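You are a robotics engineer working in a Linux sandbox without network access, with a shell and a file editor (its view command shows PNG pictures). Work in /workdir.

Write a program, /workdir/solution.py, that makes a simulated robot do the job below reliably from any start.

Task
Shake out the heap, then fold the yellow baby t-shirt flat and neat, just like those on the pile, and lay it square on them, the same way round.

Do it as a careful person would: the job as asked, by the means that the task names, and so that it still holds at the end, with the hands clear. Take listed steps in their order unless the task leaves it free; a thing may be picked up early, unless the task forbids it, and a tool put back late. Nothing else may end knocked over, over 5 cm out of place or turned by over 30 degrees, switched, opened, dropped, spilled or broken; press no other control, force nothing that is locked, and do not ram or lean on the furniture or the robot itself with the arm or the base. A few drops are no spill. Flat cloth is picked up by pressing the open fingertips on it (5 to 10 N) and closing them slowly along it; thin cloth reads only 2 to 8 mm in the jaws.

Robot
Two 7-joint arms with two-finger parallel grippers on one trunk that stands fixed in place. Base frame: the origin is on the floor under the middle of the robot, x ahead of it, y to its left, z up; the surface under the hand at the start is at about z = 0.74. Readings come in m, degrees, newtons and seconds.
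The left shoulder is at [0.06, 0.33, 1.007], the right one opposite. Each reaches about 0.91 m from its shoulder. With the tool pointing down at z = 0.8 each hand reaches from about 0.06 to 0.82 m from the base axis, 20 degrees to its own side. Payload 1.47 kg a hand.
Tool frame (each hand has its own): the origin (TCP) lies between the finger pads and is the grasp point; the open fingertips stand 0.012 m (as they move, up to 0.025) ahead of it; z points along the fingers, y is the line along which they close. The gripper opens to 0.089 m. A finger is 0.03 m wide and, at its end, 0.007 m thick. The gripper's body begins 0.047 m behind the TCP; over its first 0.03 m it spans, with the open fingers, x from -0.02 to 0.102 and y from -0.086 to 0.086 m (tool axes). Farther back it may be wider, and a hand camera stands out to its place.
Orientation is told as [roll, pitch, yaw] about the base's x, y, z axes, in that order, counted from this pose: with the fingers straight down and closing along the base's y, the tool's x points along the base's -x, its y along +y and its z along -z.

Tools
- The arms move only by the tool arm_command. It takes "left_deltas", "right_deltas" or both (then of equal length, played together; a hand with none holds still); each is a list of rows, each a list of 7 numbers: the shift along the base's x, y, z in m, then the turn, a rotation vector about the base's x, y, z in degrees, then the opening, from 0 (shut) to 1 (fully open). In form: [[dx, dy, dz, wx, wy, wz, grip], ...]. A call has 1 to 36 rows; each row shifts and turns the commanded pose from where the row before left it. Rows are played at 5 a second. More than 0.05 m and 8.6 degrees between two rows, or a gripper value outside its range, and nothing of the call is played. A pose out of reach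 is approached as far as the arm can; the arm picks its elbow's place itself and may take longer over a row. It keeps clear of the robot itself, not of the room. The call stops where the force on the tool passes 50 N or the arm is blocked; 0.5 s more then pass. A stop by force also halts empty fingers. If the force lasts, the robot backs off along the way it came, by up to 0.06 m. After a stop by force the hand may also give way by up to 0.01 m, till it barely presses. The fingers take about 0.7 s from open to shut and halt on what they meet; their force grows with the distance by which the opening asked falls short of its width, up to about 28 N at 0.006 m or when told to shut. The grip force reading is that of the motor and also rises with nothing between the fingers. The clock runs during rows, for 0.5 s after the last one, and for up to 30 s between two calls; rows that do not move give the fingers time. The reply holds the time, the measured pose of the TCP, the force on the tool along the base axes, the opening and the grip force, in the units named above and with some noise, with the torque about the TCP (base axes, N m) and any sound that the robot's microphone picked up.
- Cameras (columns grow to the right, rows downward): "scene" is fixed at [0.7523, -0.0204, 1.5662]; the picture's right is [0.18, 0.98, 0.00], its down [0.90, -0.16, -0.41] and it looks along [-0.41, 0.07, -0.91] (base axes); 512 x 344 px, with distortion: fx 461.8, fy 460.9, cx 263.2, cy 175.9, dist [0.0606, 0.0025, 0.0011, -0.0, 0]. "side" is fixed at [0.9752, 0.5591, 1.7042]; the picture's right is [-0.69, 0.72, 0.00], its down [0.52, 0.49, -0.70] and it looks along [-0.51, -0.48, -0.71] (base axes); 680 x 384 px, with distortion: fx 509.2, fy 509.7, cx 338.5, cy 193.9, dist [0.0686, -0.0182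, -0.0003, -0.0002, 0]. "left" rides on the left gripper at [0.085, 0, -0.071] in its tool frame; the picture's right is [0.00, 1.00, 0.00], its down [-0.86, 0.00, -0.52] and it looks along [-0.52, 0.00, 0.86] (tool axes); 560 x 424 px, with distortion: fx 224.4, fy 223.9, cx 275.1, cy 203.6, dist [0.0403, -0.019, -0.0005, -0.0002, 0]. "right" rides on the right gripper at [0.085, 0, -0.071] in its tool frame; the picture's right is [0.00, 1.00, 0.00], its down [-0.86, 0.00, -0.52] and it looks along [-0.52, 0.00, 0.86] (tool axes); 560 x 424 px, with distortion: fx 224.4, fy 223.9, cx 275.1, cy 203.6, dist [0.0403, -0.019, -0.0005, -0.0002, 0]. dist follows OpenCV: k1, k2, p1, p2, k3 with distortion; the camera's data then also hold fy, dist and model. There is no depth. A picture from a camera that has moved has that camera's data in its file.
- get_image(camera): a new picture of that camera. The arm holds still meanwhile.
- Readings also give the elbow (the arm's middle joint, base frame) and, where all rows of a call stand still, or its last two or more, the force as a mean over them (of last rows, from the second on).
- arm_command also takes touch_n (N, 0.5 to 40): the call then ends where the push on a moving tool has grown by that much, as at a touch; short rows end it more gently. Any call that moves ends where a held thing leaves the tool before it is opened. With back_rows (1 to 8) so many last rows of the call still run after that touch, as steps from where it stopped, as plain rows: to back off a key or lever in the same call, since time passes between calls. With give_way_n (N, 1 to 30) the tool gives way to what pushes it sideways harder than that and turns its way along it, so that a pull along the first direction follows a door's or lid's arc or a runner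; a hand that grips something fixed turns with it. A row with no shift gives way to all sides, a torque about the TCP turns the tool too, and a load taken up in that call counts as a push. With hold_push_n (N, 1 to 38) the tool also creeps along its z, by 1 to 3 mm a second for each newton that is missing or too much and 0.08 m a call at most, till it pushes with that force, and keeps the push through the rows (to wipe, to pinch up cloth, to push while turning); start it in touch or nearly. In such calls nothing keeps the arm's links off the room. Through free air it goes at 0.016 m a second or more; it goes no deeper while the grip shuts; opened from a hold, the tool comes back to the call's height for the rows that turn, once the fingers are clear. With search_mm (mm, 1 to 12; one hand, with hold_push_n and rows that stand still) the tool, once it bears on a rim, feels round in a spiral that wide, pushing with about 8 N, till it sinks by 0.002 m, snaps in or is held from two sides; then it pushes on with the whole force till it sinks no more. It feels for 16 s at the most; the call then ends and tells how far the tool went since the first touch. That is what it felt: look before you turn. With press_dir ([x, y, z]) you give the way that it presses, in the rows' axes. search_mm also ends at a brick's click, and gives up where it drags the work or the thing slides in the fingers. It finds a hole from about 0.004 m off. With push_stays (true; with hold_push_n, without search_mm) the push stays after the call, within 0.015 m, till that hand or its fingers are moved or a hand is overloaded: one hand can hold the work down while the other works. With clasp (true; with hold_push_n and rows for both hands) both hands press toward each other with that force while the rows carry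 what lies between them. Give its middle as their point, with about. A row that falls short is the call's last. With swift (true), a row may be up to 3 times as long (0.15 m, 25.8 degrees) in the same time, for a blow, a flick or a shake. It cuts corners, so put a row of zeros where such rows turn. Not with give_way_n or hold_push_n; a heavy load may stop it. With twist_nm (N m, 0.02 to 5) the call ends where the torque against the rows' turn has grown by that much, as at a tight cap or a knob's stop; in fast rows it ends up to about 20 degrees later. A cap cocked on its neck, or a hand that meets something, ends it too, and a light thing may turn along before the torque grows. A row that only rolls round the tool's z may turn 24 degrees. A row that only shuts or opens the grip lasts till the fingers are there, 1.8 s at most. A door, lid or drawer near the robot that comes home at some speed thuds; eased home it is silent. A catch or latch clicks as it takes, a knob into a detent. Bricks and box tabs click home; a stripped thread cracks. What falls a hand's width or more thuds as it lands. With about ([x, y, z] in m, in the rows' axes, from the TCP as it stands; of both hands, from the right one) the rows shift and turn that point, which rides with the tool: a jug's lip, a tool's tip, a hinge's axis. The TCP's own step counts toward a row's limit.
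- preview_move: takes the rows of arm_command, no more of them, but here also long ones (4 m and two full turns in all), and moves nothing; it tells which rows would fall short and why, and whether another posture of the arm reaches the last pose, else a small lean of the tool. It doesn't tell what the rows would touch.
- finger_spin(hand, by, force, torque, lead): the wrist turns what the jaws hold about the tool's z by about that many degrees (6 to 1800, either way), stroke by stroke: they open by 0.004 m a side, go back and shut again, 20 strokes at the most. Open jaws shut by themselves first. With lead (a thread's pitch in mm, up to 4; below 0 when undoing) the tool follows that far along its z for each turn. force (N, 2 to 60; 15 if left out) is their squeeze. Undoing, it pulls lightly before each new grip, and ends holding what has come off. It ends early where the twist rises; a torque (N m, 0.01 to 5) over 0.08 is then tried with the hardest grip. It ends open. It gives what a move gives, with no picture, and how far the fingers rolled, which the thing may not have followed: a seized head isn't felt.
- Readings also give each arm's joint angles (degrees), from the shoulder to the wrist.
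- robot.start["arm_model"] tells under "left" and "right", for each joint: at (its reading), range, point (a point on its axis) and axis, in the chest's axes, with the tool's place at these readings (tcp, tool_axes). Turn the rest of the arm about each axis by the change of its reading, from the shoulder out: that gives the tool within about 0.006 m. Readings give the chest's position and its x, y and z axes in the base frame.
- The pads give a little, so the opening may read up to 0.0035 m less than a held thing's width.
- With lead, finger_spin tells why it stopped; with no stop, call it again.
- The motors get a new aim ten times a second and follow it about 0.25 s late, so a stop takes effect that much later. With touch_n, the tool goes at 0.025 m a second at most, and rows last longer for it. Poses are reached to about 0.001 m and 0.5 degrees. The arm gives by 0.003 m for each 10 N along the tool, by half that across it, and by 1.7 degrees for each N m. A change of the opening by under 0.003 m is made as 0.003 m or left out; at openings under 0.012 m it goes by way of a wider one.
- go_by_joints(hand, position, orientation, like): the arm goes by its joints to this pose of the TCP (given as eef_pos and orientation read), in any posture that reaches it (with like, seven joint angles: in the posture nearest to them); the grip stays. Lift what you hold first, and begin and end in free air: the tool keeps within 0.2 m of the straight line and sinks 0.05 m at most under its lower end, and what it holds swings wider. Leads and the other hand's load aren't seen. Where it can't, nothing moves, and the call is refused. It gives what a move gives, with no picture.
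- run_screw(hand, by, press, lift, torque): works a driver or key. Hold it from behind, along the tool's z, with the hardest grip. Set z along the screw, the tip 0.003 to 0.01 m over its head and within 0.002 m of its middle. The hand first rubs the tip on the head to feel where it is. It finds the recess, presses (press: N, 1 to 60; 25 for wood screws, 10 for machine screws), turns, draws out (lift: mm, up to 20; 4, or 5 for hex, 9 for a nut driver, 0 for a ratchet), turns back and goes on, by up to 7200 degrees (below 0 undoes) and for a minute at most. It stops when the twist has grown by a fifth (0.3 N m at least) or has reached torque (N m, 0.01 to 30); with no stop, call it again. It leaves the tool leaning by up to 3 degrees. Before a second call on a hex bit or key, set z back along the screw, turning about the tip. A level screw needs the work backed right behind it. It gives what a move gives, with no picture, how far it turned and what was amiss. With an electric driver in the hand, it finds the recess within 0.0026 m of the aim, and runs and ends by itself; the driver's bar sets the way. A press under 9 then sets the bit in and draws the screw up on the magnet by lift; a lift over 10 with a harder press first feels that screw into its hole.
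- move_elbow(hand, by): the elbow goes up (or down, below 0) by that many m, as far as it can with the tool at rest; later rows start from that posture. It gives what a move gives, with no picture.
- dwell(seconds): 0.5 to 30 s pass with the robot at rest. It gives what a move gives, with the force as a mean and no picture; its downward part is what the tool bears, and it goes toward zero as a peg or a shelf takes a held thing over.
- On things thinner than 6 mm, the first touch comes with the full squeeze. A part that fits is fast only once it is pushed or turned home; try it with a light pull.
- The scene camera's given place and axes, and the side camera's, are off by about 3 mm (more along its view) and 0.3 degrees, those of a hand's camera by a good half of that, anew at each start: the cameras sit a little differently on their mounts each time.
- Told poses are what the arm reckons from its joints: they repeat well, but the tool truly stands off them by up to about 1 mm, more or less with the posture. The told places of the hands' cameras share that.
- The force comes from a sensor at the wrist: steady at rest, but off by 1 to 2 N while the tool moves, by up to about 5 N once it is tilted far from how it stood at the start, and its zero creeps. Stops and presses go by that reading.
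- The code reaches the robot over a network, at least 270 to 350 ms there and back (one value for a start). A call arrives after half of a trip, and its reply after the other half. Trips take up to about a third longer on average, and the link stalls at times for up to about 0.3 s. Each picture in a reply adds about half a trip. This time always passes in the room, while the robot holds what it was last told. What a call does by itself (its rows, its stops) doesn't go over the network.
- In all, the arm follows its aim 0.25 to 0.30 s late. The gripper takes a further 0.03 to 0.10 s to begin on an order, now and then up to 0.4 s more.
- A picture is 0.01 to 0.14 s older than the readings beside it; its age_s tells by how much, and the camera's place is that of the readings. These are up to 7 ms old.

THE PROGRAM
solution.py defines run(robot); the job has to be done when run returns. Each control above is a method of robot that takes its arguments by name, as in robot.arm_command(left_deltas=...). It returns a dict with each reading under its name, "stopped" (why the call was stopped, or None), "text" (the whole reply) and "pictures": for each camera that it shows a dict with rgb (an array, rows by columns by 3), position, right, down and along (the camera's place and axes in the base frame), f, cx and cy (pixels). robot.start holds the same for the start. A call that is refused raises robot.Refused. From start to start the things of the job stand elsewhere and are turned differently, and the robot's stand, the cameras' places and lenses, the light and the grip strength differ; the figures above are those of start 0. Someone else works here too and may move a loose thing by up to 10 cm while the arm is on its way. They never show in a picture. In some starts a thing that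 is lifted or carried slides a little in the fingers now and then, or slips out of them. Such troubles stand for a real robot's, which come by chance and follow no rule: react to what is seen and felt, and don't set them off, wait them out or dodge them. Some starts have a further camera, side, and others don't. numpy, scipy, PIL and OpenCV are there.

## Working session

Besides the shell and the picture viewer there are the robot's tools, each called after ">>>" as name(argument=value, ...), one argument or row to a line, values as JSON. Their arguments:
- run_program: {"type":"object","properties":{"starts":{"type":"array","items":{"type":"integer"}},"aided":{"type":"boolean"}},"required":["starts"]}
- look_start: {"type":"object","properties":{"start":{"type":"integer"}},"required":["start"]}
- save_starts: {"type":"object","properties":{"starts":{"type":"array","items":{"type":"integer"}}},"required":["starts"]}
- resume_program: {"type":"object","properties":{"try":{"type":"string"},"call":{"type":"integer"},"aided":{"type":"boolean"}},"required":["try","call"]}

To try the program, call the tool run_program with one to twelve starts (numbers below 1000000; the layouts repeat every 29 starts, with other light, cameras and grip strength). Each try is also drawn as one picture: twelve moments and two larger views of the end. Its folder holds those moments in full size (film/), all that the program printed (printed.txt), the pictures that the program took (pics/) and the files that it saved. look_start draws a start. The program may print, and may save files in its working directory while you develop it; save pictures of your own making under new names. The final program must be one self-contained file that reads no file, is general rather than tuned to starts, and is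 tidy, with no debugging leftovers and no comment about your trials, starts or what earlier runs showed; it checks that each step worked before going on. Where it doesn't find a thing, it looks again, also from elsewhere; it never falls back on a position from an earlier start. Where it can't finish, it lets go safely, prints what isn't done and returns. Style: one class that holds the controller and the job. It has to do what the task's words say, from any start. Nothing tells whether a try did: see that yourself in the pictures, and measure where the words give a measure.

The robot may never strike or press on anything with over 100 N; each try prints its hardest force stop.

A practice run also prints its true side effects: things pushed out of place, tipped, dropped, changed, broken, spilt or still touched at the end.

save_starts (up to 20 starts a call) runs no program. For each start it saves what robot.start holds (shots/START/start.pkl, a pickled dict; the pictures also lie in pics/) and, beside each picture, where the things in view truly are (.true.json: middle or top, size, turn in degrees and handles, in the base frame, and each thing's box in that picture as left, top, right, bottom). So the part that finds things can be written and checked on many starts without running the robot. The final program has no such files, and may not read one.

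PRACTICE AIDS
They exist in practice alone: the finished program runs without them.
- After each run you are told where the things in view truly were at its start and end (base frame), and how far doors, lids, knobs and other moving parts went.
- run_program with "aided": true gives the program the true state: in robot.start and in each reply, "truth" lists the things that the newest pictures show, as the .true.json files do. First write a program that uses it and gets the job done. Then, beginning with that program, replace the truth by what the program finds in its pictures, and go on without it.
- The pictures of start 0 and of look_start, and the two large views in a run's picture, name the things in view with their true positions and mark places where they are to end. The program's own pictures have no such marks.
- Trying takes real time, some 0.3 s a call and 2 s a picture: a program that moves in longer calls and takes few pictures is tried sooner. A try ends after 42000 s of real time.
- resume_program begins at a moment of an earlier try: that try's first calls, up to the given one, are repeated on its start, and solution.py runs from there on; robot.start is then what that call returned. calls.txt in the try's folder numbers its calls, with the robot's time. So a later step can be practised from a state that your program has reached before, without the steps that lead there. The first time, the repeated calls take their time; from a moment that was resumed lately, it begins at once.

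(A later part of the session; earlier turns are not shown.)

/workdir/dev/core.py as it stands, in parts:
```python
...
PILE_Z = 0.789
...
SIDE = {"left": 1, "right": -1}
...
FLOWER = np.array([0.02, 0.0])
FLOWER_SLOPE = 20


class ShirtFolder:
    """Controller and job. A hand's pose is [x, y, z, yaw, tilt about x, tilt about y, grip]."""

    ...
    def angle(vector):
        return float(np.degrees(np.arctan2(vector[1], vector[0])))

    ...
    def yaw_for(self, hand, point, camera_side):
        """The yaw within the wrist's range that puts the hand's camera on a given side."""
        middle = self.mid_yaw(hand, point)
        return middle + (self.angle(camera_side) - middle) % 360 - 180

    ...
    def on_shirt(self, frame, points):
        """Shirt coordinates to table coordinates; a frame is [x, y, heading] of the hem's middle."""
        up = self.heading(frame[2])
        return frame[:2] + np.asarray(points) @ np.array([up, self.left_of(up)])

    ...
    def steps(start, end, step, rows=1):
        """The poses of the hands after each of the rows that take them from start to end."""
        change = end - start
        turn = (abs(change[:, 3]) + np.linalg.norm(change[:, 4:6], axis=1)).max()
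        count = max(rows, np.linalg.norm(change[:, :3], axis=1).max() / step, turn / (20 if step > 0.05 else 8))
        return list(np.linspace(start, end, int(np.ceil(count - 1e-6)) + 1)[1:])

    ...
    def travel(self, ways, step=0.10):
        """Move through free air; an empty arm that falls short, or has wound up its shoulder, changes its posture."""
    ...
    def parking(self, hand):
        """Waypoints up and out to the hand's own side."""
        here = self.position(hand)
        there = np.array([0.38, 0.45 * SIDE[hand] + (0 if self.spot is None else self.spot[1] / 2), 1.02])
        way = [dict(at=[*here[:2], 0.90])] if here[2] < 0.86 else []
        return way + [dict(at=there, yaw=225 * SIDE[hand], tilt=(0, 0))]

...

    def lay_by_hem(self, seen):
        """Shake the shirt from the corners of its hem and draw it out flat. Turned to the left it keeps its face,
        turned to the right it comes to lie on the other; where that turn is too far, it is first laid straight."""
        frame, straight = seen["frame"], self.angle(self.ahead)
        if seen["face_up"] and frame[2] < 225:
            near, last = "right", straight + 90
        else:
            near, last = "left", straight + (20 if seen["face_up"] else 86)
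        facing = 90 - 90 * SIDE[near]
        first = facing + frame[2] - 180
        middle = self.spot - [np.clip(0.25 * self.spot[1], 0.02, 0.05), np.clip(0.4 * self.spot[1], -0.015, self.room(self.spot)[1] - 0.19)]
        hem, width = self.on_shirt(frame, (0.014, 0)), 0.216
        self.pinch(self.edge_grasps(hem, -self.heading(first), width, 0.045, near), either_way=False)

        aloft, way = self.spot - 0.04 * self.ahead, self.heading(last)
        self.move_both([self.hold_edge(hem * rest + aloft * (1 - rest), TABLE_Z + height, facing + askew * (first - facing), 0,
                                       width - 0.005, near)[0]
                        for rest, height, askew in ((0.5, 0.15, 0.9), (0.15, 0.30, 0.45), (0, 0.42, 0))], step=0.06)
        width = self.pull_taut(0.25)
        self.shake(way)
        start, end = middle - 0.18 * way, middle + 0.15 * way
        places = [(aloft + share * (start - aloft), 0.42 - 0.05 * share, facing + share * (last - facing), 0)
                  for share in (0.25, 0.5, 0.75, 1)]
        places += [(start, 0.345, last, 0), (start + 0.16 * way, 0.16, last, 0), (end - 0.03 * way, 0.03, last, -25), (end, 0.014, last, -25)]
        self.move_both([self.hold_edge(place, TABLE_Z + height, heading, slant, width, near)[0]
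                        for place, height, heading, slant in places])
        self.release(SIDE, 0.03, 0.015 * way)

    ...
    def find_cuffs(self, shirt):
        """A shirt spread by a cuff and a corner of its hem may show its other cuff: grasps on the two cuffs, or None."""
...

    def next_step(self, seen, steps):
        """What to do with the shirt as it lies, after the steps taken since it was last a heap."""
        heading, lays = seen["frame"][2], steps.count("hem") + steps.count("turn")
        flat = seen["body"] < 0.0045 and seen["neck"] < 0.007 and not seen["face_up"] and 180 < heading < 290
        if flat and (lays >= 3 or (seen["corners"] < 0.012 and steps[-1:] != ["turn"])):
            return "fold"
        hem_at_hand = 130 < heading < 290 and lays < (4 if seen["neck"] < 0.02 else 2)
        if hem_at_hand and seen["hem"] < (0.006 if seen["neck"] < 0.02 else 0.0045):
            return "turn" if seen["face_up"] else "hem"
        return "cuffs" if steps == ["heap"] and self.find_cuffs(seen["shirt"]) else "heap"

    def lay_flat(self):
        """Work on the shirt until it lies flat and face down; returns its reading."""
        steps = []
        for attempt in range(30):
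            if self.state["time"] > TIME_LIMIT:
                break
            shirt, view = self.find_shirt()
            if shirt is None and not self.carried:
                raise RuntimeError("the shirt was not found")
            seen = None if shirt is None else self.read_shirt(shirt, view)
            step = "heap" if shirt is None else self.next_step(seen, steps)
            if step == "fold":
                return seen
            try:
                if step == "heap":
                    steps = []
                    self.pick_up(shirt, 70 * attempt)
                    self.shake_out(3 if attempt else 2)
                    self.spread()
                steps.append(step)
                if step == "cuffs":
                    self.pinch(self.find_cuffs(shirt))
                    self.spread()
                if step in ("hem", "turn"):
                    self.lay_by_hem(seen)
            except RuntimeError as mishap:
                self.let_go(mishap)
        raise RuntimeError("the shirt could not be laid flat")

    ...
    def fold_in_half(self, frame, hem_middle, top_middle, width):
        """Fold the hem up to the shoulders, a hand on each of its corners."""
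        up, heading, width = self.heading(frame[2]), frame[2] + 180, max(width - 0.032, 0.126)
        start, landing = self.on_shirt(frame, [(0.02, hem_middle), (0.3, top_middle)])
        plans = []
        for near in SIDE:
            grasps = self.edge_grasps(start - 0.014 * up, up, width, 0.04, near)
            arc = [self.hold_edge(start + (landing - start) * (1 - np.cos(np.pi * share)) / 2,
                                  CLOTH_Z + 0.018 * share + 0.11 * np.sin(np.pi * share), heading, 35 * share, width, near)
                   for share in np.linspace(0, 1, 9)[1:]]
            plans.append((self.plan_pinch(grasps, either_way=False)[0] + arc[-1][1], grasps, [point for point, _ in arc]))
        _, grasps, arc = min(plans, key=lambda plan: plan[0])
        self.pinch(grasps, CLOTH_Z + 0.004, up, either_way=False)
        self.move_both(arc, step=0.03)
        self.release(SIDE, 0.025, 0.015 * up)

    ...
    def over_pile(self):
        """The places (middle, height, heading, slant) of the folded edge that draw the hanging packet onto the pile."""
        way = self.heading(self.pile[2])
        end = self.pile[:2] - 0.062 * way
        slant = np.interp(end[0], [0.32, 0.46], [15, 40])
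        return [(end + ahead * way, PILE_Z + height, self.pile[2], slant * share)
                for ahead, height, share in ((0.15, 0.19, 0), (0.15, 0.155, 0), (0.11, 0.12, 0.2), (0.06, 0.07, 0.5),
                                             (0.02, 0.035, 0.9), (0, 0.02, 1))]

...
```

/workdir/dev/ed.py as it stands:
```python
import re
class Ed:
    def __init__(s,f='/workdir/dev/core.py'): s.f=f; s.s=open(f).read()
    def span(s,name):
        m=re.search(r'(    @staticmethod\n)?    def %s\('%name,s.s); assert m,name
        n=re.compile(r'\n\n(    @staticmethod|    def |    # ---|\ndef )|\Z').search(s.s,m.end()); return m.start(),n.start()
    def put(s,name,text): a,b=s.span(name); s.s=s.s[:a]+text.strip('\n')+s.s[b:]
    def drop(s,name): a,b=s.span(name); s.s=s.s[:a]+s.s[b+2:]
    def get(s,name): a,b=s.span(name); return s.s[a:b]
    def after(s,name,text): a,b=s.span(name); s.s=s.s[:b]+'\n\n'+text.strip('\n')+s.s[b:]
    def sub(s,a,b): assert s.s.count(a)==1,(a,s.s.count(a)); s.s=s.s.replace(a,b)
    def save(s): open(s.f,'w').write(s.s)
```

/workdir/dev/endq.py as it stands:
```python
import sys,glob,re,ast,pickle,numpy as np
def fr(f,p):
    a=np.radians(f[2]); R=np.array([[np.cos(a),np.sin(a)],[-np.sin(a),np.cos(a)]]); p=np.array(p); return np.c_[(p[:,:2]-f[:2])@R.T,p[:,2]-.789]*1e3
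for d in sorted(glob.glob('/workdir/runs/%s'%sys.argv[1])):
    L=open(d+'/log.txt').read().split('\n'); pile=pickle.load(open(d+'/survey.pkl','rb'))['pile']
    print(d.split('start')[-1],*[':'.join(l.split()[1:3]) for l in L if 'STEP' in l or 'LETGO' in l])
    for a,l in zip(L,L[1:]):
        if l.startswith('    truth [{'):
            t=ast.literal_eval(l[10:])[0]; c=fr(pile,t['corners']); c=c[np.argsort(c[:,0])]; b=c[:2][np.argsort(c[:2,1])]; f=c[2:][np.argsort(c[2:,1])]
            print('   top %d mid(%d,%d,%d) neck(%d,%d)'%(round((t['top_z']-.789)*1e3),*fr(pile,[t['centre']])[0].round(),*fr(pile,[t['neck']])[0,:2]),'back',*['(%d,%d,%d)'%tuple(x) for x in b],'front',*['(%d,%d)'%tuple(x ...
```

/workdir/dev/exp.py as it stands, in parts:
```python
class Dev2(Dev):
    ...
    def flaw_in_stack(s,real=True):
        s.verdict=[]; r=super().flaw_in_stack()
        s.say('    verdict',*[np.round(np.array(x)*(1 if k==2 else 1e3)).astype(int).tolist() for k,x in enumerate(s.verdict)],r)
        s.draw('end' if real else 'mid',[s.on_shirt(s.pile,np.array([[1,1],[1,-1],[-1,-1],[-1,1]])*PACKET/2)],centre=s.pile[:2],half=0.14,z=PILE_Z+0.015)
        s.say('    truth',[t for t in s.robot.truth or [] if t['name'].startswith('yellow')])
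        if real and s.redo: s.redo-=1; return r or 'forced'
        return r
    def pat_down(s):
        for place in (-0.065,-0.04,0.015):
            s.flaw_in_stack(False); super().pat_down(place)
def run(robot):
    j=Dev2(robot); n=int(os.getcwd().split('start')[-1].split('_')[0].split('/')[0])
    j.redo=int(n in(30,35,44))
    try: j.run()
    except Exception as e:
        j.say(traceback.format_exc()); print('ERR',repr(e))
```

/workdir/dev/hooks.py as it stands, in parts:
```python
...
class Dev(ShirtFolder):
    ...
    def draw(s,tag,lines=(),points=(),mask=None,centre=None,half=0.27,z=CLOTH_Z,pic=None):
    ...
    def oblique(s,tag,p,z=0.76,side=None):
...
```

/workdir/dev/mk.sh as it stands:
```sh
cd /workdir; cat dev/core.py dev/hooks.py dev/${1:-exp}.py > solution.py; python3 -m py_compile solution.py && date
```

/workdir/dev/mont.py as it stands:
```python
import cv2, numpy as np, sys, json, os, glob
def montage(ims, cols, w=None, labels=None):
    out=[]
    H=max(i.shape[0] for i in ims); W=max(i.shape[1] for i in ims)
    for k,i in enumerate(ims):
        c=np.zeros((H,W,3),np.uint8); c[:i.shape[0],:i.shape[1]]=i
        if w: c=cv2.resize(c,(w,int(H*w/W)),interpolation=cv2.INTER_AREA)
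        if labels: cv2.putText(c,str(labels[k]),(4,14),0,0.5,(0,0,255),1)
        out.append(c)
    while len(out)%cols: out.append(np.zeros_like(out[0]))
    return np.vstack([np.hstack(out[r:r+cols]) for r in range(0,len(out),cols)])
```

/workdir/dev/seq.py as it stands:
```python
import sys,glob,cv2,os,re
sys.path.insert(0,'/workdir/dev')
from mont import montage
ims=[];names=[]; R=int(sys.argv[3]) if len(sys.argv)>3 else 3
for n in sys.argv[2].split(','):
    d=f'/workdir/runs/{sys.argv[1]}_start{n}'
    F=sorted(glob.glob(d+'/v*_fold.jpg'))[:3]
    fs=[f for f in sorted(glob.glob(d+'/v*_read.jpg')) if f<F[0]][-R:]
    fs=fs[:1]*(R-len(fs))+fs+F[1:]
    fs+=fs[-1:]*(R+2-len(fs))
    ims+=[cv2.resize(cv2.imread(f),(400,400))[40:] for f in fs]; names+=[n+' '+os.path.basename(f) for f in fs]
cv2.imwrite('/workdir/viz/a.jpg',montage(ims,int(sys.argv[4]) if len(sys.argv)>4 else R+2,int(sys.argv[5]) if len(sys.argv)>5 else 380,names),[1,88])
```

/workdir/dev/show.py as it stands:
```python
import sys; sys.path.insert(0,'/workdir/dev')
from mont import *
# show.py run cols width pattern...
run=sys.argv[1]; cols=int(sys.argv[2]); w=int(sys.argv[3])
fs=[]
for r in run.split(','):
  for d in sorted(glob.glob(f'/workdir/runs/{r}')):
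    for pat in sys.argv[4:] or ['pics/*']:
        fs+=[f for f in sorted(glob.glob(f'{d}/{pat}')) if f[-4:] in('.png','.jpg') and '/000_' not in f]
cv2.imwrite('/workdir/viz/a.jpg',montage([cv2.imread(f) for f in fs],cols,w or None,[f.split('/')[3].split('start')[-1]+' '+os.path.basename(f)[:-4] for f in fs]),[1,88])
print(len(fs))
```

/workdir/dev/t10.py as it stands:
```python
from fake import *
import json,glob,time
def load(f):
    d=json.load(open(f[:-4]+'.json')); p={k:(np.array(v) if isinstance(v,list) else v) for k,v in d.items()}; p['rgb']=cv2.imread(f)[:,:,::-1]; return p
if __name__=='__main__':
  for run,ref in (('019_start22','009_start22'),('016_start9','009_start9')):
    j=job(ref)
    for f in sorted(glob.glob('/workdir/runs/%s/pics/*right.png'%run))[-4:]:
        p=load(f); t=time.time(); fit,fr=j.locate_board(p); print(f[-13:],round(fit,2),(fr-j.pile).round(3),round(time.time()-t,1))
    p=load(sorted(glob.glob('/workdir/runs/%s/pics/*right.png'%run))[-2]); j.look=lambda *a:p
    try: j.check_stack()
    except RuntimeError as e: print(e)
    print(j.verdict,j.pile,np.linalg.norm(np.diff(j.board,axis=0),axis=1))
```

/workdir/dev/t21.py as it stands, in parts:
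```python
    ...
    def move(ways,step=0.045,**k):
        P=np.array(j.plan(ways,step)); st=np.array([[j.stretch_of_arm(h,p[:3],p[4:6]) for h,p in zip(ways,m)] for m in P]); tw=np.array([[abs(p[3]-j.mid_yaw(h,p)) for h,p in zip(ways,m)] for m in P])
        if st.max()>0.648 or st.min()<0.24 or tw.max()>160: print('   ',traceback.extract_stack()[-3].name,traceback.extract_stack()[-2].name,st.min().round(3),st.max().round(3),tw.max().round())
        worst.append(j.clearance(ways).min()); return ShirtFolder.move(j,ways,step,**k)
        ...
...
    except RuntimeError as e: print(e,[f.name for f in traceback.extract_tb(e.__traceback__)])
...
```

View /workdir/viz/a.jpg

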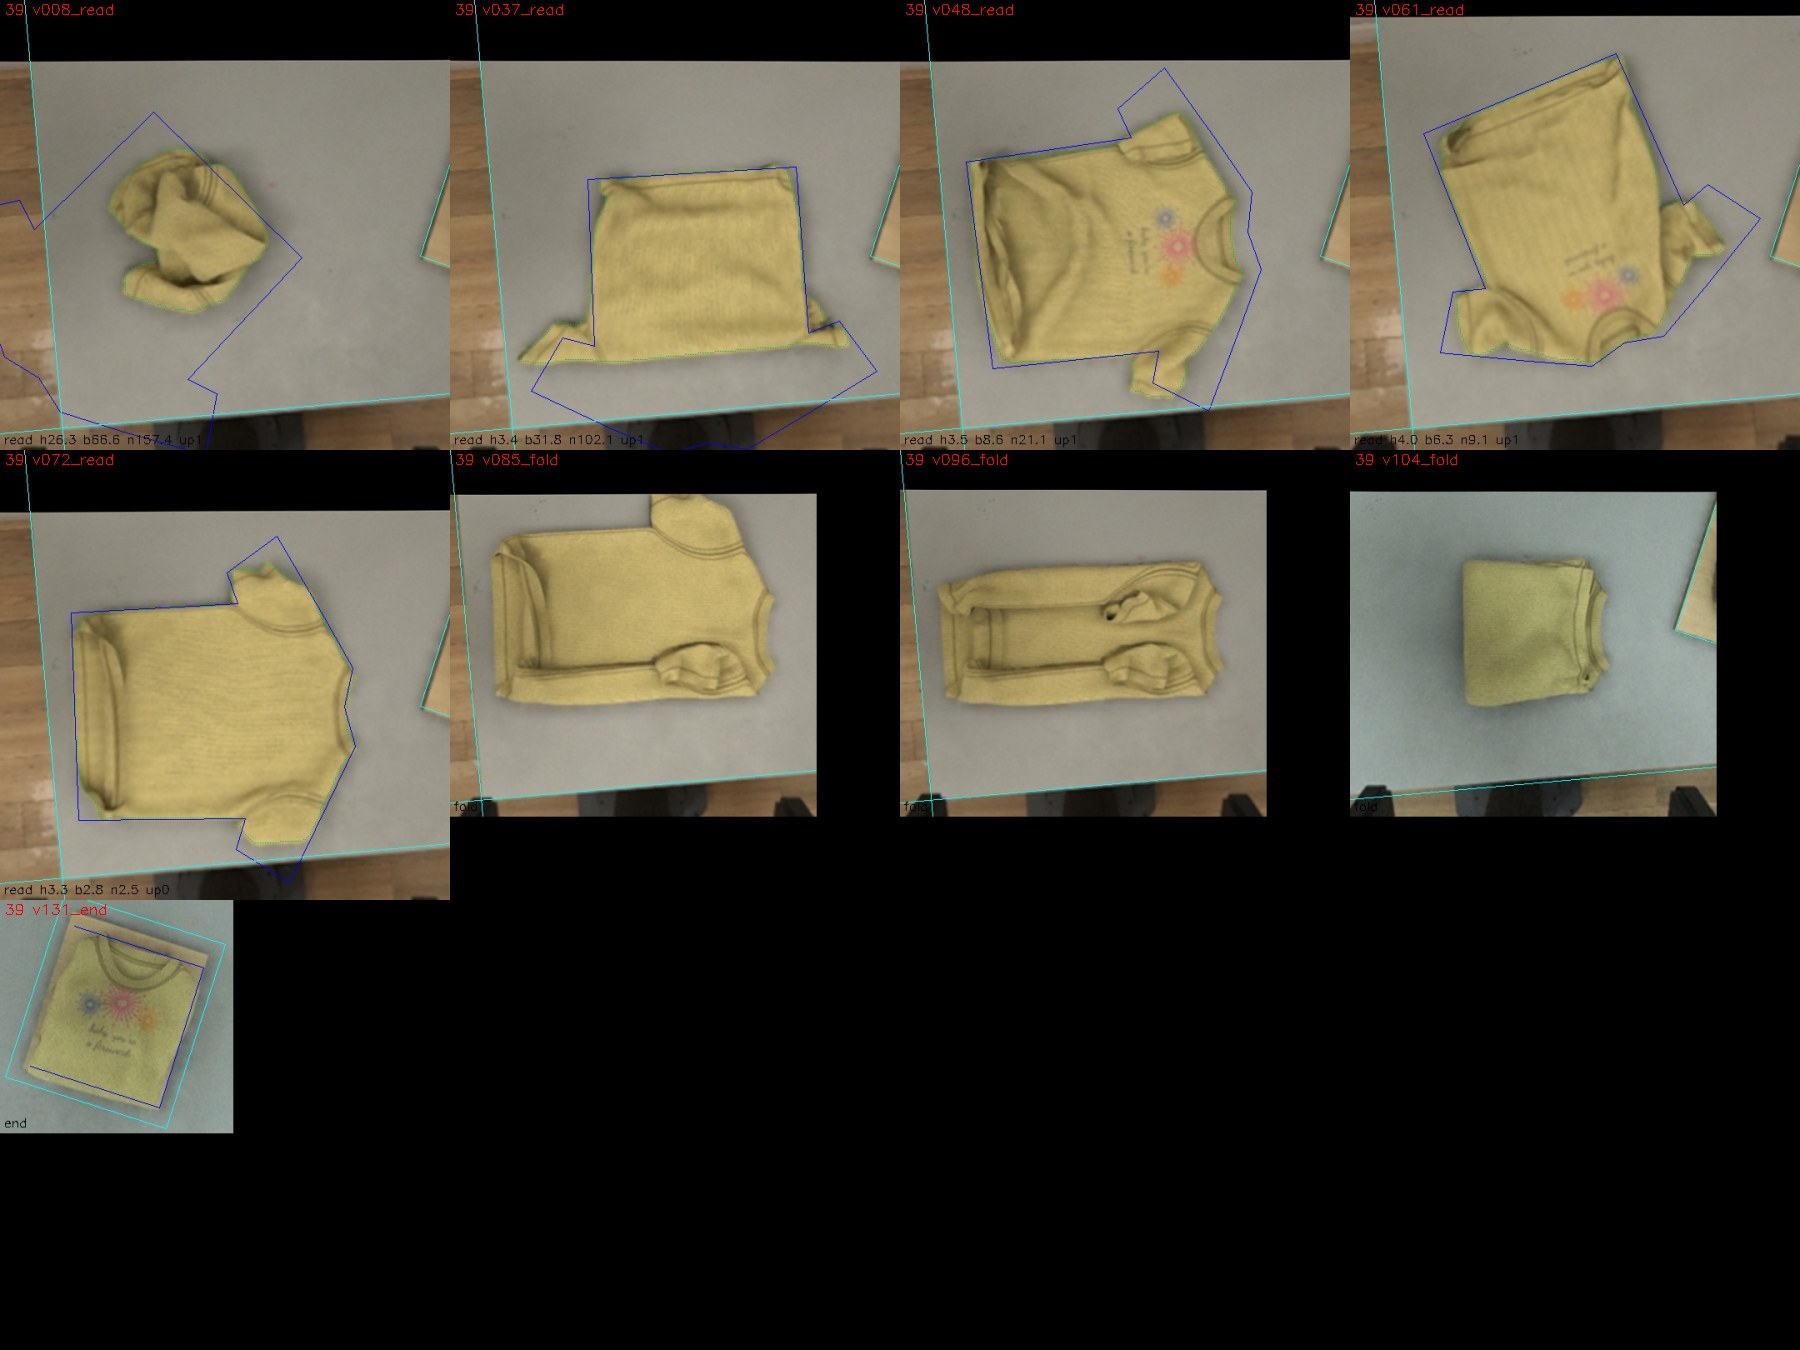

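```bash
cd /workdir; for d in runs/021_* runs/022_* runs/024_*; do echo "== $d"; grep -h -E "read h|STEP" $d/log.txt | awk '/read h/{r=$2" "$3" "$4" "$5" "int($NF)} /STEP/{printf "%s>%s | ", r,$2}' | cut -d'|' -f2-7; done
```

```text
== runs/021_start11
 h1.3 n84.0 s209.3 213.0 186>hem | h2.7 n2.0 s166.1 161.6 200>side | h1.8 n99.7 s174.4 145.6 272>hem | h1.8 n99.7 s174.8 146.8 272>hem | h1.7 n99.3 s174.4 145.6 272>heap | h7.1 n132.6 s188.2 0.0 211>corners 
== runs/021_start12
 h11.6 n163.1 s150.2 0.0 208>corners | h8.7 n88.1 s121.7 69.2 226>heap | h2.2 n75.4 s210.3 203.5 185>hem | h1.4 n4.4 s147.7 163.2 219>side | h0.9 n7.7 s205.0 170.2 268>side | h6.5 n10.7 s214.9 182.8 265>heap 
== runs/021_start18
 h9.7 n93.9 s0.0 124.4 131>corners | h5.5 n66.8 s162.9 101.5 8>hem | h3.5 n99.4 s121.5 150.7 29>hem | h2.6 n38.3 s109.7 200.1 302>heap | h1.2 n104.0 s213.4 166.0 185>hem | h1.4 n1.7 s157.4 174.2 210>side 
== runs/021_start19
 h12.4 n135.1 s181.3 0.0 185>corners | h11.7 n110.2 s150.1 99.6 295>heap | h4.8 n148.7 s207.5 0.0 203>hem | h5.5 n75.3 s42.5 117.3 110>hem | h3.9 n9.0 s175.7 214.7 288>side | h8.1 n11.0 s214.7 162.9 266>heap 
== runs/021_start20
 h11.2 n139.0 s0.0 143.2 167>corners | h11.0 n117.7 s214.3 132.2 114>heap | h1.9 n80.1 s209.4 221.3 173>hem | h3.9 n5.3 s166.9 165.4 202>side | h4.2 n4.1 s197.4 147.3 257>side | h2.8 n18.0 s184.3 150.6 240>hem 
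== runs/021_start21
 h10.7 n141.9 s0.0 147.6 176>corners | h11.3 n105.7 s206.0 140.9 133>heap | h2.8 n116.9 s220.4 60.8 196>hem | h1.7 n5.6 s159.2 172.1 220>side | h6.6 n16.3 s205.4 158.5 269>heap | 
== runs/021_start23
 h3.4 n129.7 s0.0 220.9 158>hem | h1.2 n7.6 s172.2 155.4 208>side | h2.7 n4.2 s195.0 146.3 256>side | h1.1 n3.1 s204.5 189.7 255>side | h2.3 n13.6 s213.6 175.4 250>hem | h1.8 n7.9 s166.1 140.6 208>side 
== runs/021_start24
 h11.2 n140.4 s0.0 154.0 172>corners | h11.1 n140.2 s0.0 153.0 172>heap | h1.9 n77.0 s211.1 211.5 175>hem | h3.1 n1.6 s170.3 161.1 211>side | h1.5 n7.7 s204.6 136.2 259>side | h1.3 n2.2 s201.4 187.7 258>side 
== runs/021_start25
 h3.1 n78.9 s209.9 204.9 185>hem | h1.7 n5.7 s157.3 165.0 209>side | h1.1 n72.5 s204.3 165.6 270>hem | h5.0 n15.7 s152.2 158.1 211>hem | h2.3 n15.3 s163.3 169.9 208>heap | h1.6 n62.2 s192.3 193.8 180>hem 
== runs/021_start26
 h9.5 n130.7 s174.7 0.0 198>corners | h7.4 n29.7 s78.9 105.5 214>heap | h11.8 n117.3 s199.3 215.7 184>corners | h6.2 n42.4 s193.9 160.4 128>heap | h9.1 n196.7 s0.0 0.0 218>heap | 
== runs/021_start27
 h11.1 n162.5 s0.0 0.0 187>corners | h8.9 n210.8 s0.0 0.0 166>corners | h9.9 n144.9 s204.3 0.0 202>heap | h1.0 n96.0 s173.9 213.2 175>hem | h2.3 n3.0 s165.3 165.8 216>side | h5.0 n7.3 s206.3 155.0 263>hem 
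== runs/021_start7
 h2.5 n84.8 s214.6 203.3 180>hem | h1.6 n3.3 s176.0 153.6 207>side | h6.1 n5.1 s219.9 147.5 259>heap | h11.4 n117.9 s0.0 153.3 153>corners | h6.9 n52.6 s153.3 194.9 290>heap | h1.9 n83.9 s203.7 210.4 177>hem 
== runs/022_start0
 h10.1 b54.2 n149.0 up0 215>heap | h10.7 b37.7 n103.5 up0 169>cuffs | h2.0 b30.3 n99.6 up0 183>hem | h1.5 b2.0 n2.9 up0 272>fold | 
== runs/022_start11
 h1.4 b27.5 n91.8 up0 175>hem | h1.4 b2.1 n3.4 up0 272>fold | 
== runs/022_start12
 h2.3 b25.8 n84.6 up1 184>hem | h2.3 b3.6 n5.8 up0 274>fold | 
== runs/022_start14
 h12.3 b40.0 n108.0 up0 195>cuffs | h2.0 b26.7 n87.7 up0 193>hem | h1.4 b1.4 n1.1 up0 271>fold | 
== runs/022_start19
 h12.6 b42.1 n116.2 up0 193>cuffs | h2.7 b29.0 n93.8 up0 190>hem | h1.2 b1.9 n2.6 up0 271>fold | 
== runs/022_start2
 h11.9 b43.5 n121.8 up0 181>cuffs | h2.3 b27.1 n88.3 up0 177>hem | h2.2 b2.3 n2.0 up0 257>fold | 
== runs/022_start21
 h9.8 b54.5 n166.4 up0 183>cuffs | h9.4 b71.4 n212.0 up0 169>heap | h9.2 b49.2 n139.5 up1 219>heap | h10.6 b45.6 n129.2 up1 179>cuffs | h0.9 b28.1 n95.3 up1 184>hem | h1.6 b2.6 n4.4 up0 277>fold 
== runs/022_start25
 h13.0 b41.2 n112.2 up0 195>cuffs | h2.2 b25.6 n82.1 up0 189>hem | h2.1 b3.2 n4.4 up0 268>fold | 
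== runs/022_start27
 h12.6 b56.2 n165.0 up0 184>cuffs | h8.1 b68.1 n204.2 up1 357>heap | h2.0 b24.6 n81.5 up1 183>hem | h1.8 b3.2 n6.2 up0 270>fold | 
== runs/022_start28
 h3.3 b26.0 n83.2 up1 179>hem | h3.5 b4.1 n5.1 up0 267>fold | 
== runs/022_start4
 h11.1 b38.3 n104.7 up0 191>cuffs | h4.2 b30.9 n96.4 up0 190>hem | h1.4 b1.4 n1.9 up0 270>fold | 
== runs/022_start7
 h3.1 b22.6 n72.1 up1 173>hem | h2.2 b4.1 n6.6 up0 268>fold | 
== runs/024_start30
 h12.1 b37.9 n103.3 up0 196>cuffs | h3.7 b26.0 n80.9 up0 186>hem | h1.6 b1.7 n1.7 up0 267>fold | h13.6 b32.7 n71.1 up0 235>cuffs | h10.0 b54.8 n158.8 up1 158>heap | 
== runs/024_start32
 h10.9 b49.2 n145.9 up0 176>cuffs | h2.0 b25.6 n85.1 up1 180>turn | h1.5 b2.7 n5.1 up0 274>hem | h2.1 b2.5 n3.1 up0 270>fold | 
== runs/024_start34
 h2.5 b23.7 n77.2 up1 181>turn | h2.7 b7.6 n18.2 up0 269>hem | h1.2 b2.2 n4.0 up0 268>fold | 
== runs/024_start35
 h10.2 b44.5 n128.3 up1 168>cuffs | h1.5 b27.5 n91.6 up1 174>turn | h1.1 b2.2 n3.9 up0 266>hem | h2.1 b2.2 n1.6 up0 263>fold | h11.6 b38.2 n101.4 up1 170>cuffs | h1.4 b25.7 n85.6 up1 173>turn 
== runs/024_start37
 h1.4 b25.6 n85.4 up1 186>turn | h1.5 b2.8 n5.5 up0 271>hem | h2.0 b2.5 n3.6 up0 268>fold | 
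== runs/024_start38
 h3.3 b25.3 n80.8 up1 184>turn | h3.0 b5.1 n7.9 up0 273>hem | h2.3 b3.3 n5.0 up0 270>hem | h1.8 b2.4 n3.9 up0 271>fold | h12.5 b34.7 n80.4 up0 235>cuffs | h10.7 b57.6 n166.5 up1 162>heap 
== runs/024_start39
 h3.4 b31.8 n102.1 up1 183>turn | h3.5 b8.6 n21.1 up1 277>turn | h4.0 b6.3 n9.1 up1 202>turn | h3.3 b2.8 n2.5 up0 271>fold | 
== runs/024_start42
 h2.5 b16.8 n52.7 up0 88>cuffs | h11.2 b54.2 n150.3 up1 150>heap | h2.6 b33.6 n109.7 up1 174>turn | h2.1 b3.1 n4.9 up0 269>hem | h1.7 b2.3 n3.7 up0 263>fold | 
== runs/024_start44
 h12.4 b40.9 n112.0 up0 196>cuffs | h3.4 b27.3 n85.3 up0 194>hem | h1.8 b1.8 n1.7 up0 271>fold | h8.2 b52.3 n152.3 up1 156>heap | 
== runs/024_start45
 h2.5 b26.8 n87.6 up1 170>turn | h2.4 b7.2 n18.6 up0 262>hem | h2.2 b3.2 n4.7 up0 262>hem | h1.7 b3.6 n6.1 up0 261>fold | h7.2 b54.7 n167.6 up1 1>cuffs | h11.8 b37.9 n102.3 up1 160>heap 
== runs/024_start46
 h7.1 b12.5 n23.1 up0 249>cuffs | h3.3 b25.4 n80.6 up1 170>turn | h1.0 b2.7 n6.4 up0 261>hem | h1.1 b2.1 n3.0 up0 264>fold | 
== runs/024_start47
 h2.1 b20.8 n67.7 up1 174>turn | h2.4 b3.6 n5.3 up0 266>hem | h1.3 b2.7 n5.5 up0 268>hem | h1.5 b3.1 n5.5 up0 267>fold | h26.9 b75.7 n185.9 up0 302>heap | h31.1 b77.7 n181.8 up0 257>heap 
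```

```bash
cd /workdir; for d in runs/022_* runs/024_*; do n=${d#runs/}; echo -n "$n "; grep -h "fold u" $d/log.txt | sed -n 3p | cut -c1-55 | tr '\n' ' '; python3 dev/endq.py $n | sed -n 2p | cut -c1-100; done; python3 dev/seq.py 024 38,45,47,34,30,44 2 4 420
```

```text
022_start0     fold u 0.169 0.334 size [0.164 0.161] fill 0.98 wid    top 42 mid(-9,7,17) neck(84,14) back (-73,-75,29) (-70,82,25) front (80,-63) (80,81) [[-0.002,0.0
022_start11     fold u 0.166 0.328 size [0.162 0.162] fill 0.99 wid    top 41 mid(-4,3,18) neck(93,2) back (-68,-79,25) (-72,73,22) front (81,-73) (86,78) [[-0.004,-0.0
022_start12     fold u 0.175 0.337 size [0.161 0.162] fill 0.99 wid    top 45 mid(-13,-3,18) neck(81,-14) back (-79,-76,23) (-70,72,26) front (62,-90) (72,60) [[0.002,0
022_start14     fold u 0.169 0.336 size [0.167 0.161] fill 1.01 wid    top 42 mid(-7,2,17) neck(89,-2) back (-74,-69,28) (-69,80,14) front (79,-71) (82,75) [[-0.004,-0.
022_start19     fold u 0.168 0.332 size [0.164 0.161] fill 0.99 wid    top 39 mid(-11,2,17) neck(86,4) back (-70,-80,33) (-79,75,27) front (82,-67) (75,84) [[0.003,-0.0
022_start2     fold u 0.169 0.331 size [0.163 0.16 ] fill 0.98 wid    top 38 mid(-4,4,16) neck(93,-2) back (-71,-69,24) (-65,80,24) front (87,-71) (88,73) [[-0.005,-0.
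022_start21     fold u 0.171 0.332 size [0.161 0.164] fill 1.00 wid    top 39 mid(-8,-1,16) neck(91,-3) back (-76,-74,27) (-72,76,30) front (71,-85) (78,72) [[0.001,0.0
022_start25     fold u 0.163 0.328 size [0.165 0.162] fill 0.98 wid    top 42 mid(-8,-4,17) neck(87,0) back (-78,-73,25) (-76,72,20) front (81,-77) (85,64) [[0.005,0.00
022_start27     fold u 0.174 0.336 size [0.162 0.174] fill 0.97 wid    top 38 mid(-6,3,14) neck(93,-6) back (-74,-74,30) (-73,77,13) front (74,-81) (80,70) [[-0.004,0.0
022_start28     fold u 0.171 0.337 size [0.166 0.169] fill 0.97 wid    top 39 mid(-5,4,17) neck(99,5) back (-72,-78,19) (-67,85,14) front (87,-69) (85,70) [[-0.006,0.0]
022_start4     fold u 0.168 0.332 size [0.164 0.161] fill 1.00 wid    top 38 mid(-1,0,16) neck(91,5) back (-64,-70,24) (-64,81,24) front (89,-71) (89,72) [[-0.009,0.01
022_start7     fold u 0.165 0.33 size [0.165 0.165] fill 0.95 widt    top 39 mid(-7,6,16) neck(95,5) back (-79,-73,23) (-76,68,21) front (105,-38) (99,52) [[-0.002,-0.
024_start30     fold u 0.172 0.336 size [0.165 0.157] fill 0.95 wid    top 38 mid(-5,-1,16) neck(92,-2) back (-74,-64,1) (-75,64,25) front (75,-87) (88,74) [[-1,1],[2,-
024_start32     fold u 0.166 0.329 size [0.163 0.166] fill 0.99 wid    top 37 mid(-3,-1,16) neck(89,0) back (-75,-71,31) (-72,77,17) front (79,-86) (82,74) [[-7,1],[3,6
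024_start34     fold u 0.176 0.343 size [0.168 0.163] fill 0.93 wid    top 40 mid(-16,1,17) neck(74,10) back (-77,-74,22) (-84,67,27) front (70,-66) (68,70) [[3,-8],[-1
024_start35     fold u 0.168 0.33 size [0.162 0.163] fill 0.98 widt    top 40 mid(-10,-1,16) neck(81,1) back (-76,-69,17) (-76,76,29) front (73,-91) (77,69) [[-3,8],[-3
024_start37     fold u 0.17 0.333 size [0.163 0.178] fill 0.93 widt    top 40 mid(-18,4,16) neck(83,12) back (-87,-66,23) (-84,70,19) front (63,-81) (87,59) [[3,0],[-2,
024_start38     fold u 0.174 0.339 size [0.165 0.172] fill 0.94 wid    top 40 mid(-25,-1,16) neck(65,-3) back (-91,-77,29) (-86,71,23) front (48,-79) (50,72) [[10,3],[-
024_start39     fold u 0.162 0.328 size [0.166 0.168] fill 0.97 wid    top 37 mid(-19,2,15) neck(87,-1) back (-88,-73,27) (-87,83,21) front (68,-87) (81,66) [[8,2],[-2,
024_start42     fold u 0.171 0.332 size [0.161 0.165] fill 0.96 wid    top 41 mid(-17,2,16) neck(78,2) back (-87,-74,24) (-83,73,15) front (58,-78) (73,70) [[4,-6],[-9,
024_start44     fold u 0.166 0.334 size [0.167 0.166] fill 0.98 wid    top 36 mid(-6,1,15) neck(91,5) back (-77,-68,16) (-75,78,22) front (86,-71) (81,80) [[-2,-2],[3,6
024_start45     fold u 0.175 0.347 size [0.172 0.164] fill 0.93 wid    top 34 mid(-23,4,14) neck(61,13) back (-88,-74,26) (-79,77,24) front (51,-71) (60,67) [[8,-7],[-1
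024_start46     fold u 0.168 0.333 size [0.164 0.172] fill 0.95 wid    top 39 mid(-15,-1,16) neck(77,0) back (-84,-70,29) (-84,71,18) front (74,-69) (63,74) [[4,-1],[-9
024_start47     fold u 0.167 0.337 size [0.17 0.17] fill 0.93 width    top 41 mid(-24,0,16) neck(59,0) back (-90,-72,23) (-80,78,28) front (48,-84) (65,48) [[7,2],[-11,
```

View /workdir/viz/a.jpg

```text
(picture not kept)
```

```bash
cd /workdir; cat > /tmp/e.py <<'EOF'
import sys; sys.path.insert(0,'/workdir/dev')
from ed import Ed
e=Ed()
e.sub('''    def lay_by_hem(self, seen):
        """Shake the shirt from the corners of its hem and draw it out flat. Turned to the left it keeps its face,
        turned to the right it comes to lie on the other; where that turn is too far, it is first laid straight."""
        frame, straight = seen["frame"], self.angle(self.ahead)
        if seen["face_up"] and frame[2] < 225:
            near, last = "right", straight + 90
        else:
            near, last = "left", straight + (20 if seen["face_up"] else 86)
        facing = 90 - 90 * SIDE[near]
''','''    def lay_by_hem(self, frame, near, towards):
        """Shake the shirt from the corners of its hem and draw it out flat, in a direction counted from the table's.
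        With the left hand on the near corner it keeps its face, with the right one it comes to lie on the other."""
        facing, last = 90 - 90 * SIDE[near], self.angle(self.ahead) + towards
''')
e.sub('''FLOWER_SLOPE = 20
''','''FLOWER_SLOPE = 20

# The ways to lay the shirt by its hem: the hand that ends nearer the robot, and the direction of the draw.
LAYS = {"smooth": ("left", 20), "turn": ("right", 90), "lay": ("left", 86)}
''')
e.put('next_step','''
    def next_step(self, seen, steps):
        """What to do with the shirt as it lies, after the steps taken since it was last a heap."""
        heading, lays, opened = seen["frame"][2], sum(step in LAYS for step in steps), seen["neck"] < 0.025
        flat = seen["body"] < 0.0045 and seen["neck"] < 0.007 and not seen["face_up"] and 235 < heading < 290
        if flat and (lays >= 4 or (seen["corners"] < 0.012 and steps[-1:] != ["turn"])):
            return "fold"
        if 130 < heading < 290 and lays < (5 if opened else 2) and seen["hem"] < (0.006 if opened else 0.0045):
            if seen["face_up"]:
                return "turn" if opened and heading < 230 else "smooth"
            return "lay"
        return "cuffs" if steps == ["heap"] and self.find_cuffs(seen["shirt"]) else "heap"
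''')
e.sub('''                if step in ("hem", "turn"):
                    self.lay_by_hem(seen)''','''                if step in LAYS:
                    self.lay_by_hem(seen["frame"], *LAYS[step])''')
e.sub('(0.3, top_middle)','(0.292, top_middle)')
e.sub('end = self.pile[:2] - 0.062 * way','end = self.pile[:2] - 0.060 * way')
e.put('pat_down','''
    def pat_down(self):
        """Press the shirt flat with the open fingertips, from the folded edge towards the collar."""
        for place in (-0.065, -0.04, 0.015):
            point, way = self.on_shirt(self.pile, (place, 0)), self.heading(self.pile[2])
            above = dict(tips=np.array([*point, PILE_Z + 0.055]), yaw=self.yaw_for("right", point, way), tilt=(0, 0), grip=1.0)
            self.travel({"right": [above], "left": self.parking("left")})
            self.move({"right": [dict(by=[0, 0, -0.06])]}, touch_n=4.0)
            self.move({"right": [above]})
''')
e.save()
e=Ed('/workdir/dev/exp.py')
e.sub('''        for place in (-0.065,-0.04,0.015):
            s.flaw_in_stack(False); super().pat_down(place)''','''        s.flaw_in_stack(False); super().pat_down()''')
e.sub("j.redo=int(n in(30,35,44))","j.redo=0")
e.sub("        return r\n    def pat","        if real: s.oblique('obl',s.pile[:2],0.80)\n        return None\n    def pat")
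e.save()
EOF
python3 /tmp/e.py; sh dev/mk.sh; cat dev/t21.py; cat dev/fake.py | head -60
```

```text
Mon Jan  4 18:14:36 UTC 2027
# dry run of lay + folds with an ideal shirt for several spots
from t10 import *
import traceback
def ideal(j,frame):
    h=np.array([HEM,ARMPIT,(0.2,0.16),(0.28,0.155),SEAM_TOP,COLLAR,NAPE]); m=np.zeros(GRID.shape[:2],'u1')
    cv2.fillPoly(m,[np.round((j.on_shirt(frame,np.vstack([h,h[::-1]*[1,-1]]))-GRID_ORIGIN)/CELL)[:,::-1].astype('i4')],1); return m>0
if __name__=='__main__':
 for n in sys.argv[1].split(','):
  for up in (0,1):
    j=job('021_start'+n); j.robot.verbose=False; j.change_posture=lambda *a:None; j.follow_pile=lambda *a:None; j.picture=lambda h:None
    j.look(j.nearer_hand(j.spot),j.spot,0.48); print('==',n,up,j.spot.round(2)); j.robot.verbose=len(sys.argv)>2
    costs=[]; pp=j.plan_pinch
    def pinch(g,top=CLOTH_Z,drift=(0,0),either_way=True):
        costs.append(j.plan_pinch(g,top,either_way)[0]); return ShirtFolder.pinch(j,g,top,drift,either_way)
    j.pinch=pinch; worst=[]
    def move(ways,step=0.045,**k):
        P=np.array(j.plan(ways,step)); st=np.array([[j.stretch_of_arm(h,p[:3],p[4:6]) for h,p in zip(ways,m)] for m in P]); tw=np.array([[abs(p[3]-j.mid_yaw(h,p)) for h,p in zip(ways,m)] for m in P])
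        if st.max()>0.648 or st.min()<0.24 or tw.max()>160: print('   ',traceback.extract_stack()[-3].name,traceback.extract_stack()[-2].name,st.min().round(3),st.max().round(3),tw.max().round())
        worst.append(j.clearance(ways).min()); return ShirtFolder.move(j,ways,step,**k)
    j.move=move
    try:
        j.lay_by_hem(dict(frame=np.array([*(j.spot+0.08*j.ahead),180+j.angle(j.ahead)]),face_up=up))
        a,b=j.fingertips('left')[:2],j.fingertips('right')[:2]; fr=np.array([*(a+b)/2,j.angle(a-b)+(270 if up else 90)])
        r=dict(frame=fr,shirt=ideal(j,fr)); j.top_view=lambda *a:dict(cloth=r['shirt'])
        for s in(-1,1): j.fold_side(r,s,.081); p=j.on_shirt(fr,MIDDLE); j.look(j.nearer_hand(p),p,.38)
        j.fold_in_half(fr,0,0,.142); p=j.on_shirt(fr,(.245,0)); j.look(j.nearer_hand(p),p,.38)
        j.carry_to_pile(j.on_shirt(fr,(0.16,0)),j.heading(fr[2]),0.12); j.pat_down(); j.look('right',j.pile[:2],.42); j.look('left',j.spot,.48); j.pick_up(None,0); j.hang_and_trail('right')
    except RuntimeError as e: print(e,[f.name for f in traceback.extract_tb(e.__traceback__)])
    print('   pinch',costs,'gap',round(min(worst),3))
# dry run of the motion code against a fake robot, to catch slips of the pen
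import sys,pickle,numpy as np,os
os.makedirs('/tmp/fake_start1',exist_ok=True); os.chdir('/tmp/fake_start1')
sys.path.insert(0,'/workdir/dev')
from core import *
class Fake:
    class Refused(Exception): pass
    def __init__(s):
        s.start=pickle.load(open('/workdir/shots/1/start.pkl','rb')); s.st={k:v for k,v in s.start.items() if k!='pictures'}; s.st['stopped']=None; s.st['text']=''; s.worst=0
    def arm_command(s,**k):
        lim=(0.15,25.8) if k.get('swift') else (0.05,8.6)
        for h in SIDE:
            for r in k.get(h+'_deltas',[]):
                assert np.linalg.norm(r[:3])<=lim[0] and np.linalg.norm(r[3:6])<=lim[1],r
                s.st[h+'_eef_pos']=np.add(s.st[h+'_eef_pos'],r[:3])
                s.st[h+'_orientation']=(Rotation.from_rotvec(r[3:6],degrees=True)*Rotation.from_euler('xyz',s.st[h+'_orientation'],degrees=True)).as_euler('xyz',degrees=True)
                s.st[h+'_finger_gap']=max(0.004,r[6]*FULL_GAP)
        if s.verbose: print(*['%s %s %s'%(h[0],np.round(s.st[h+'_eef_pos'],3),np.round(s.st[h+'_orientation'])) for h in SIDE if h+'_deltas' in k],len(k.get('left_deltas',k.get('right_deltas'))))
        return dict(s.st)
    verbose=True
def job(run):
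    j=ShirtFolder(Fake()); j.__dict__.update(pickle.load(open('/workdir/runs/%s/survey.pkl'%run,'rb'))); j.choose_spot(); return j
```

```bash
cd /workdir; python3 dev/show.py '024_start47' 5 380 'v1[3-9]*.jpg' 'v2*.jpg'; grep -n -E "STEP|LETGO|pinch \{" runs/024_start47/log.txt | tail -14 | cut -c1-200; sed -n '/verdict/,$p' runs/024_start47/log.txt | grep -E "take_far|hang_and|pick_up" | sed -E 's/F\[[^]]*\]//g; s/j\[[^]]*\]//g' | cut -c1-200 | head -40
```

```text
10
125:    pinch {'right': [[0.494, 0.165], [0.999, -0.051], 0.04], 'left': [[0.62, 0.159], [0.999, -0.051], 0.04]}
137:    pinch {'left': [[0.472, -0.014], [1.0, -0.0], 0.05], 'right': [[0.609, -0.014], [1.0, -0.0], 0.05]}
194:    pinch {'right': [[0.604, -0.387], [1.0, 0.0], 0.055]}
208:    LETGO the trailing cloth was not found @ lay_flat/shake_out/take_far_end
215:    STEP heap t433
216:    pinch {'right': [[0.63, -0.202], [0.622, -0.783], 0.052]}
229:    pinch {'left': [[0.503, -0.13], [-0.421, 0.907], 0.052]}
230:    LETGO the hands would meet @ lay_flat/shake_out/take_far_end/pinch/pinch/travel/move
239:    STEP heap t481
240:    pinch {'left': [[0.638, 0.017], [0.962, 0.272], 0.052]}
256:    LETGO the trailing cloth was not found @ lay_flat/shake_out/take_far_end
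264:    STEP heap t525
265:    pinch {'left': [[0.513, 0.066], [-0.855, -0.518], 0.052]}
275:    pinch {'right': [[0.586, 0.011], [-0.108, -0.994], 0.052]}
[144] pick_up/pinch/pinch w4255 t394.8 L [0.381, 0.442, 1.02] [0, 0, -135]  g0.0884  R [0.604, -0.385, 0.836] [0, 0, 180]  g0.0552 
[145] pick_up/pinch/pinch w4419 t404.2 L [0.381, 0.442, 1.02] [0, 0, -135]  g0.0884  R [0.606, -0.385, 0.82] [0, 0, -180]  g0.0072 
[146] lay_flat/pick_up w4445 t405.7 L [0.381, 0.442, 1.02] [0, 0, -135]  g0.0884  R [0.603, -0.385, 0.935] [0, 0, -180]  g0.0068 
[147] shake_out/hang_and_trail/travel w4491 t409.1 L [0.379, 0.443, 1.019] [0, 0, -135]  g0.0884  R [0.571, -0.015, 1.28] [-24, -14, 93]  g0.0064 
[148] shake_out/hang_and_trail/shake w4528 t412.0 L [0.379, 0.443, 1.019] [0, 0, -135]  g0.0884  R [0.571, -0.015, 1.28] [-24, -14, 93]  g0.0064 
[149] lay_flat/shake_out/hang_and_trail w4577 t416.1 L [0.379, 0.443, 1.019] [0, 0, -135]  g0.0884  R [0.57, -0.244, 0.89] [0, 0, 90]  g0.0060 
[152] lay_flat/shake_out/take_far_end w4628 t420.4 L [0.57, -0.015, 1.003] [0, 4, -90]  g0.0884  R [0.57, -0.215, 0.82] [0, 0, 90]  g0.0060 
[155] lay_flat/shake_out/take_far_end w4666 t423.5 L [0.57, -0.014, 1.004] [0, 4, -90]  g0.0884  R [0.58, -0.187, 0.773] [-1, 0, 90]  g0.0060 
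    LETGO the trailing cloth was not found @ lay_flat/shake_out/take_far_end
[161] pick_up/pinch/pinch w4797 t438.8 L [0.38, 0.442, 1.02] [0, 0, -135]  g0.0444  R [0.63, -0.202, 0.772] [0, 0, 128]  g0.0520 
[162] pick_up/pinch/pinch w5029 t446.9 L [0.38, 0.442, 1.021] [0, 0, -135]  g0.0444  R [0.632, -0.202, 0.767] [0, 0, 128]  g0.0072 
[163] lay_flat/pick_up w5097 t448.5 L [0.38, 0.442, 1.02] [0, 0, -135]  g0.0444  R [0.63, -0.201, 0.882] [0, 0, 128]  g0.0068 
[164] shake_out/hang_and_trail/travel w5231 t451.7 L [0.38, 0.443, 1.019] [0, 0, -135]  g0.0444  R [0.571, -0.015, 1.278] [-24, -14, 93]  g0.0068 
[165] shake_out/hang_and_trail/shake w5379 t455.2 L [0.38, 0.443, 1.019] [0, 0, -135]  g0.0444  R [0.57, -0.016, 1.279] [-24, -14, 93]  g0.0068 
[166] lay_flat/shake_out/hang_and_trail w5539 t459.3 L [0.38, 0.443, 1.019] [0, 0, -135]  g0.0444  R [0.57, -0.244, 0.89] [0, 0, 90]  g0.0068 
[169] lay_flat/shake_out/take_far_end w5735 t464.0 L [0.57, -0.014, 1.004] [0, 4, -90]  g0.0888  R [0.571, -0.214, 0.82] [0, 0, 90]  g0.0068 
    LETGO the hands would meet @ lay_flat/shake_out/take_far_end/pinch/pinch/travel/move
[179] pick_up/pinch/pinch w6351 t487.2 L [0.639, 0.018, 0.773] [0, 0, -164]  g0.0512  R [0.379, -0.458, 1.02] [0, 0, 135]  g0.0888 
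[180] pick_up/pinch/pinch w6535 t490.6 L [0.64, 0.017, 0.772] [1, 0, -164]  g0.0104  R [0.379, -0.458, 1.02] [0, 0, 135]  g0.0888 
[181] lay_flat/pick_up w6643 t492.4 L [0.639, 0.018, 0.887] [-1, 0, -164]  g0.0100  R [0.379, -0.458, 1.02] [0, 0, 135]  g0.0888 
[182] shake_out/hang_and_trail/travel w6816 t495.9 L [0.57, -0.015, 1.279] [26, -16, -94]  g0.0092  R [0.38, -0.457, 1.021] [0, 0, 135]  g0.0888 
[183] shake_out/hang_and_trail/shake w6939 t498.8 L [0.571, -0.015, 1.279] [26, -16, -94]  g0.0092  R [0.38, -0.457, 1.021] [0, 0, 135]  g0.0888 
[184] lay_flat/shake_out/hang_and_trail w6999 t500.5 L [0.57, -0.086, 1.232] [25, -19, -94]  g0.0092  R [0.38, -0.457, 1.021] [0, 0, 135]  g0.0888 
[185] lay_flat/shake_out/hang_and_trail w7125 t504.5 L [0.571, 0.215, 0.891] [0, 0, -90]  g0.0092  R [0.38, -0.457, 1.021] [0, 0, 135]  g0.0888 
[188] lay_flat/shake_out/take_far_end w7275 t509.2 L [0.57, 0.185, 0.82] [0, 0, -90]  g0.0092  R [0.57, -0.015, 1.002] [0, 4, 90]  g0.0888 
[191] lay_flat/shake_out/take_far_end w7378 t512.4 L [0.577, 0.154, 0.774] [1, -1, -90]  g0.0092  R [0.57, -0.015, 1.004] [0, 4, 90]  g0.0888 
    LETGO the trailing cloth was not found @ lay_flat/shake_out/take_far_end
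[198] pick_up/pinch/pinch w7617 t532.1 L [0.513, 0.066, 0.772] [0, 0, 31]  g0.0508  R [0.38, -0.457, 1.021] [0, 0, 135]  g0.0888 
[199] pick_up/pinch/pinch w7703 t535.3 L [0.514, 0.066, 0.773] [0, 0, 31]  g0.0064  R [0.38, -0.457, 1.021] [0, 0, 135]  g0.0888 
[200] lay_flat/pick_up w7763 t537.5 L [0.512, 0.065, 0.888] [0, 0, 31]  g0.0060  R [0.38, -0.457, 1.021] [0, 0, 135]  g0.0888 
[201] shake_out/hang_and_trail/travel w7893 t542.4 L [0.571, -0.015, 1.28] [26, -16, -94]  g0.0052  R [0.38, -0.459, 1.019] [0, 0, 135]  g0.0888 
[202] shake_out/hang_and_trail/shake w7957 t545.1 L [0.571, -0.015, 1.28] [26, -16, -94]  g0.0052  R [0.38, -0.458, 1.019] [0, 0, 135]  g0.0888 
[203] lay_flat/shake_out/hang_and_trail w8038 t549.2 L [0.57, 0.214, 0.89] [0, 0, -90]  g0.0052  R [0.38, -0.458, 1.019] [0, 0, 135]  g0.0888 
[207] take_far_end/pinch/pinch w8167 t555.1 L [0.57, 0.215, 0.89] [0, 0, -90]  g0.0052  R [0.585, 0.009, 0.768] [0, 0, 84]  g0.0516 
[208] take_far_end/pinch/pinch w8411 t563.3 L [0.57, 0.215, 0.89] [0, 0, -90]  g0.0052  R [0.588, 0.01, 0.769] [0, 0, 83]  g0.0084 
```

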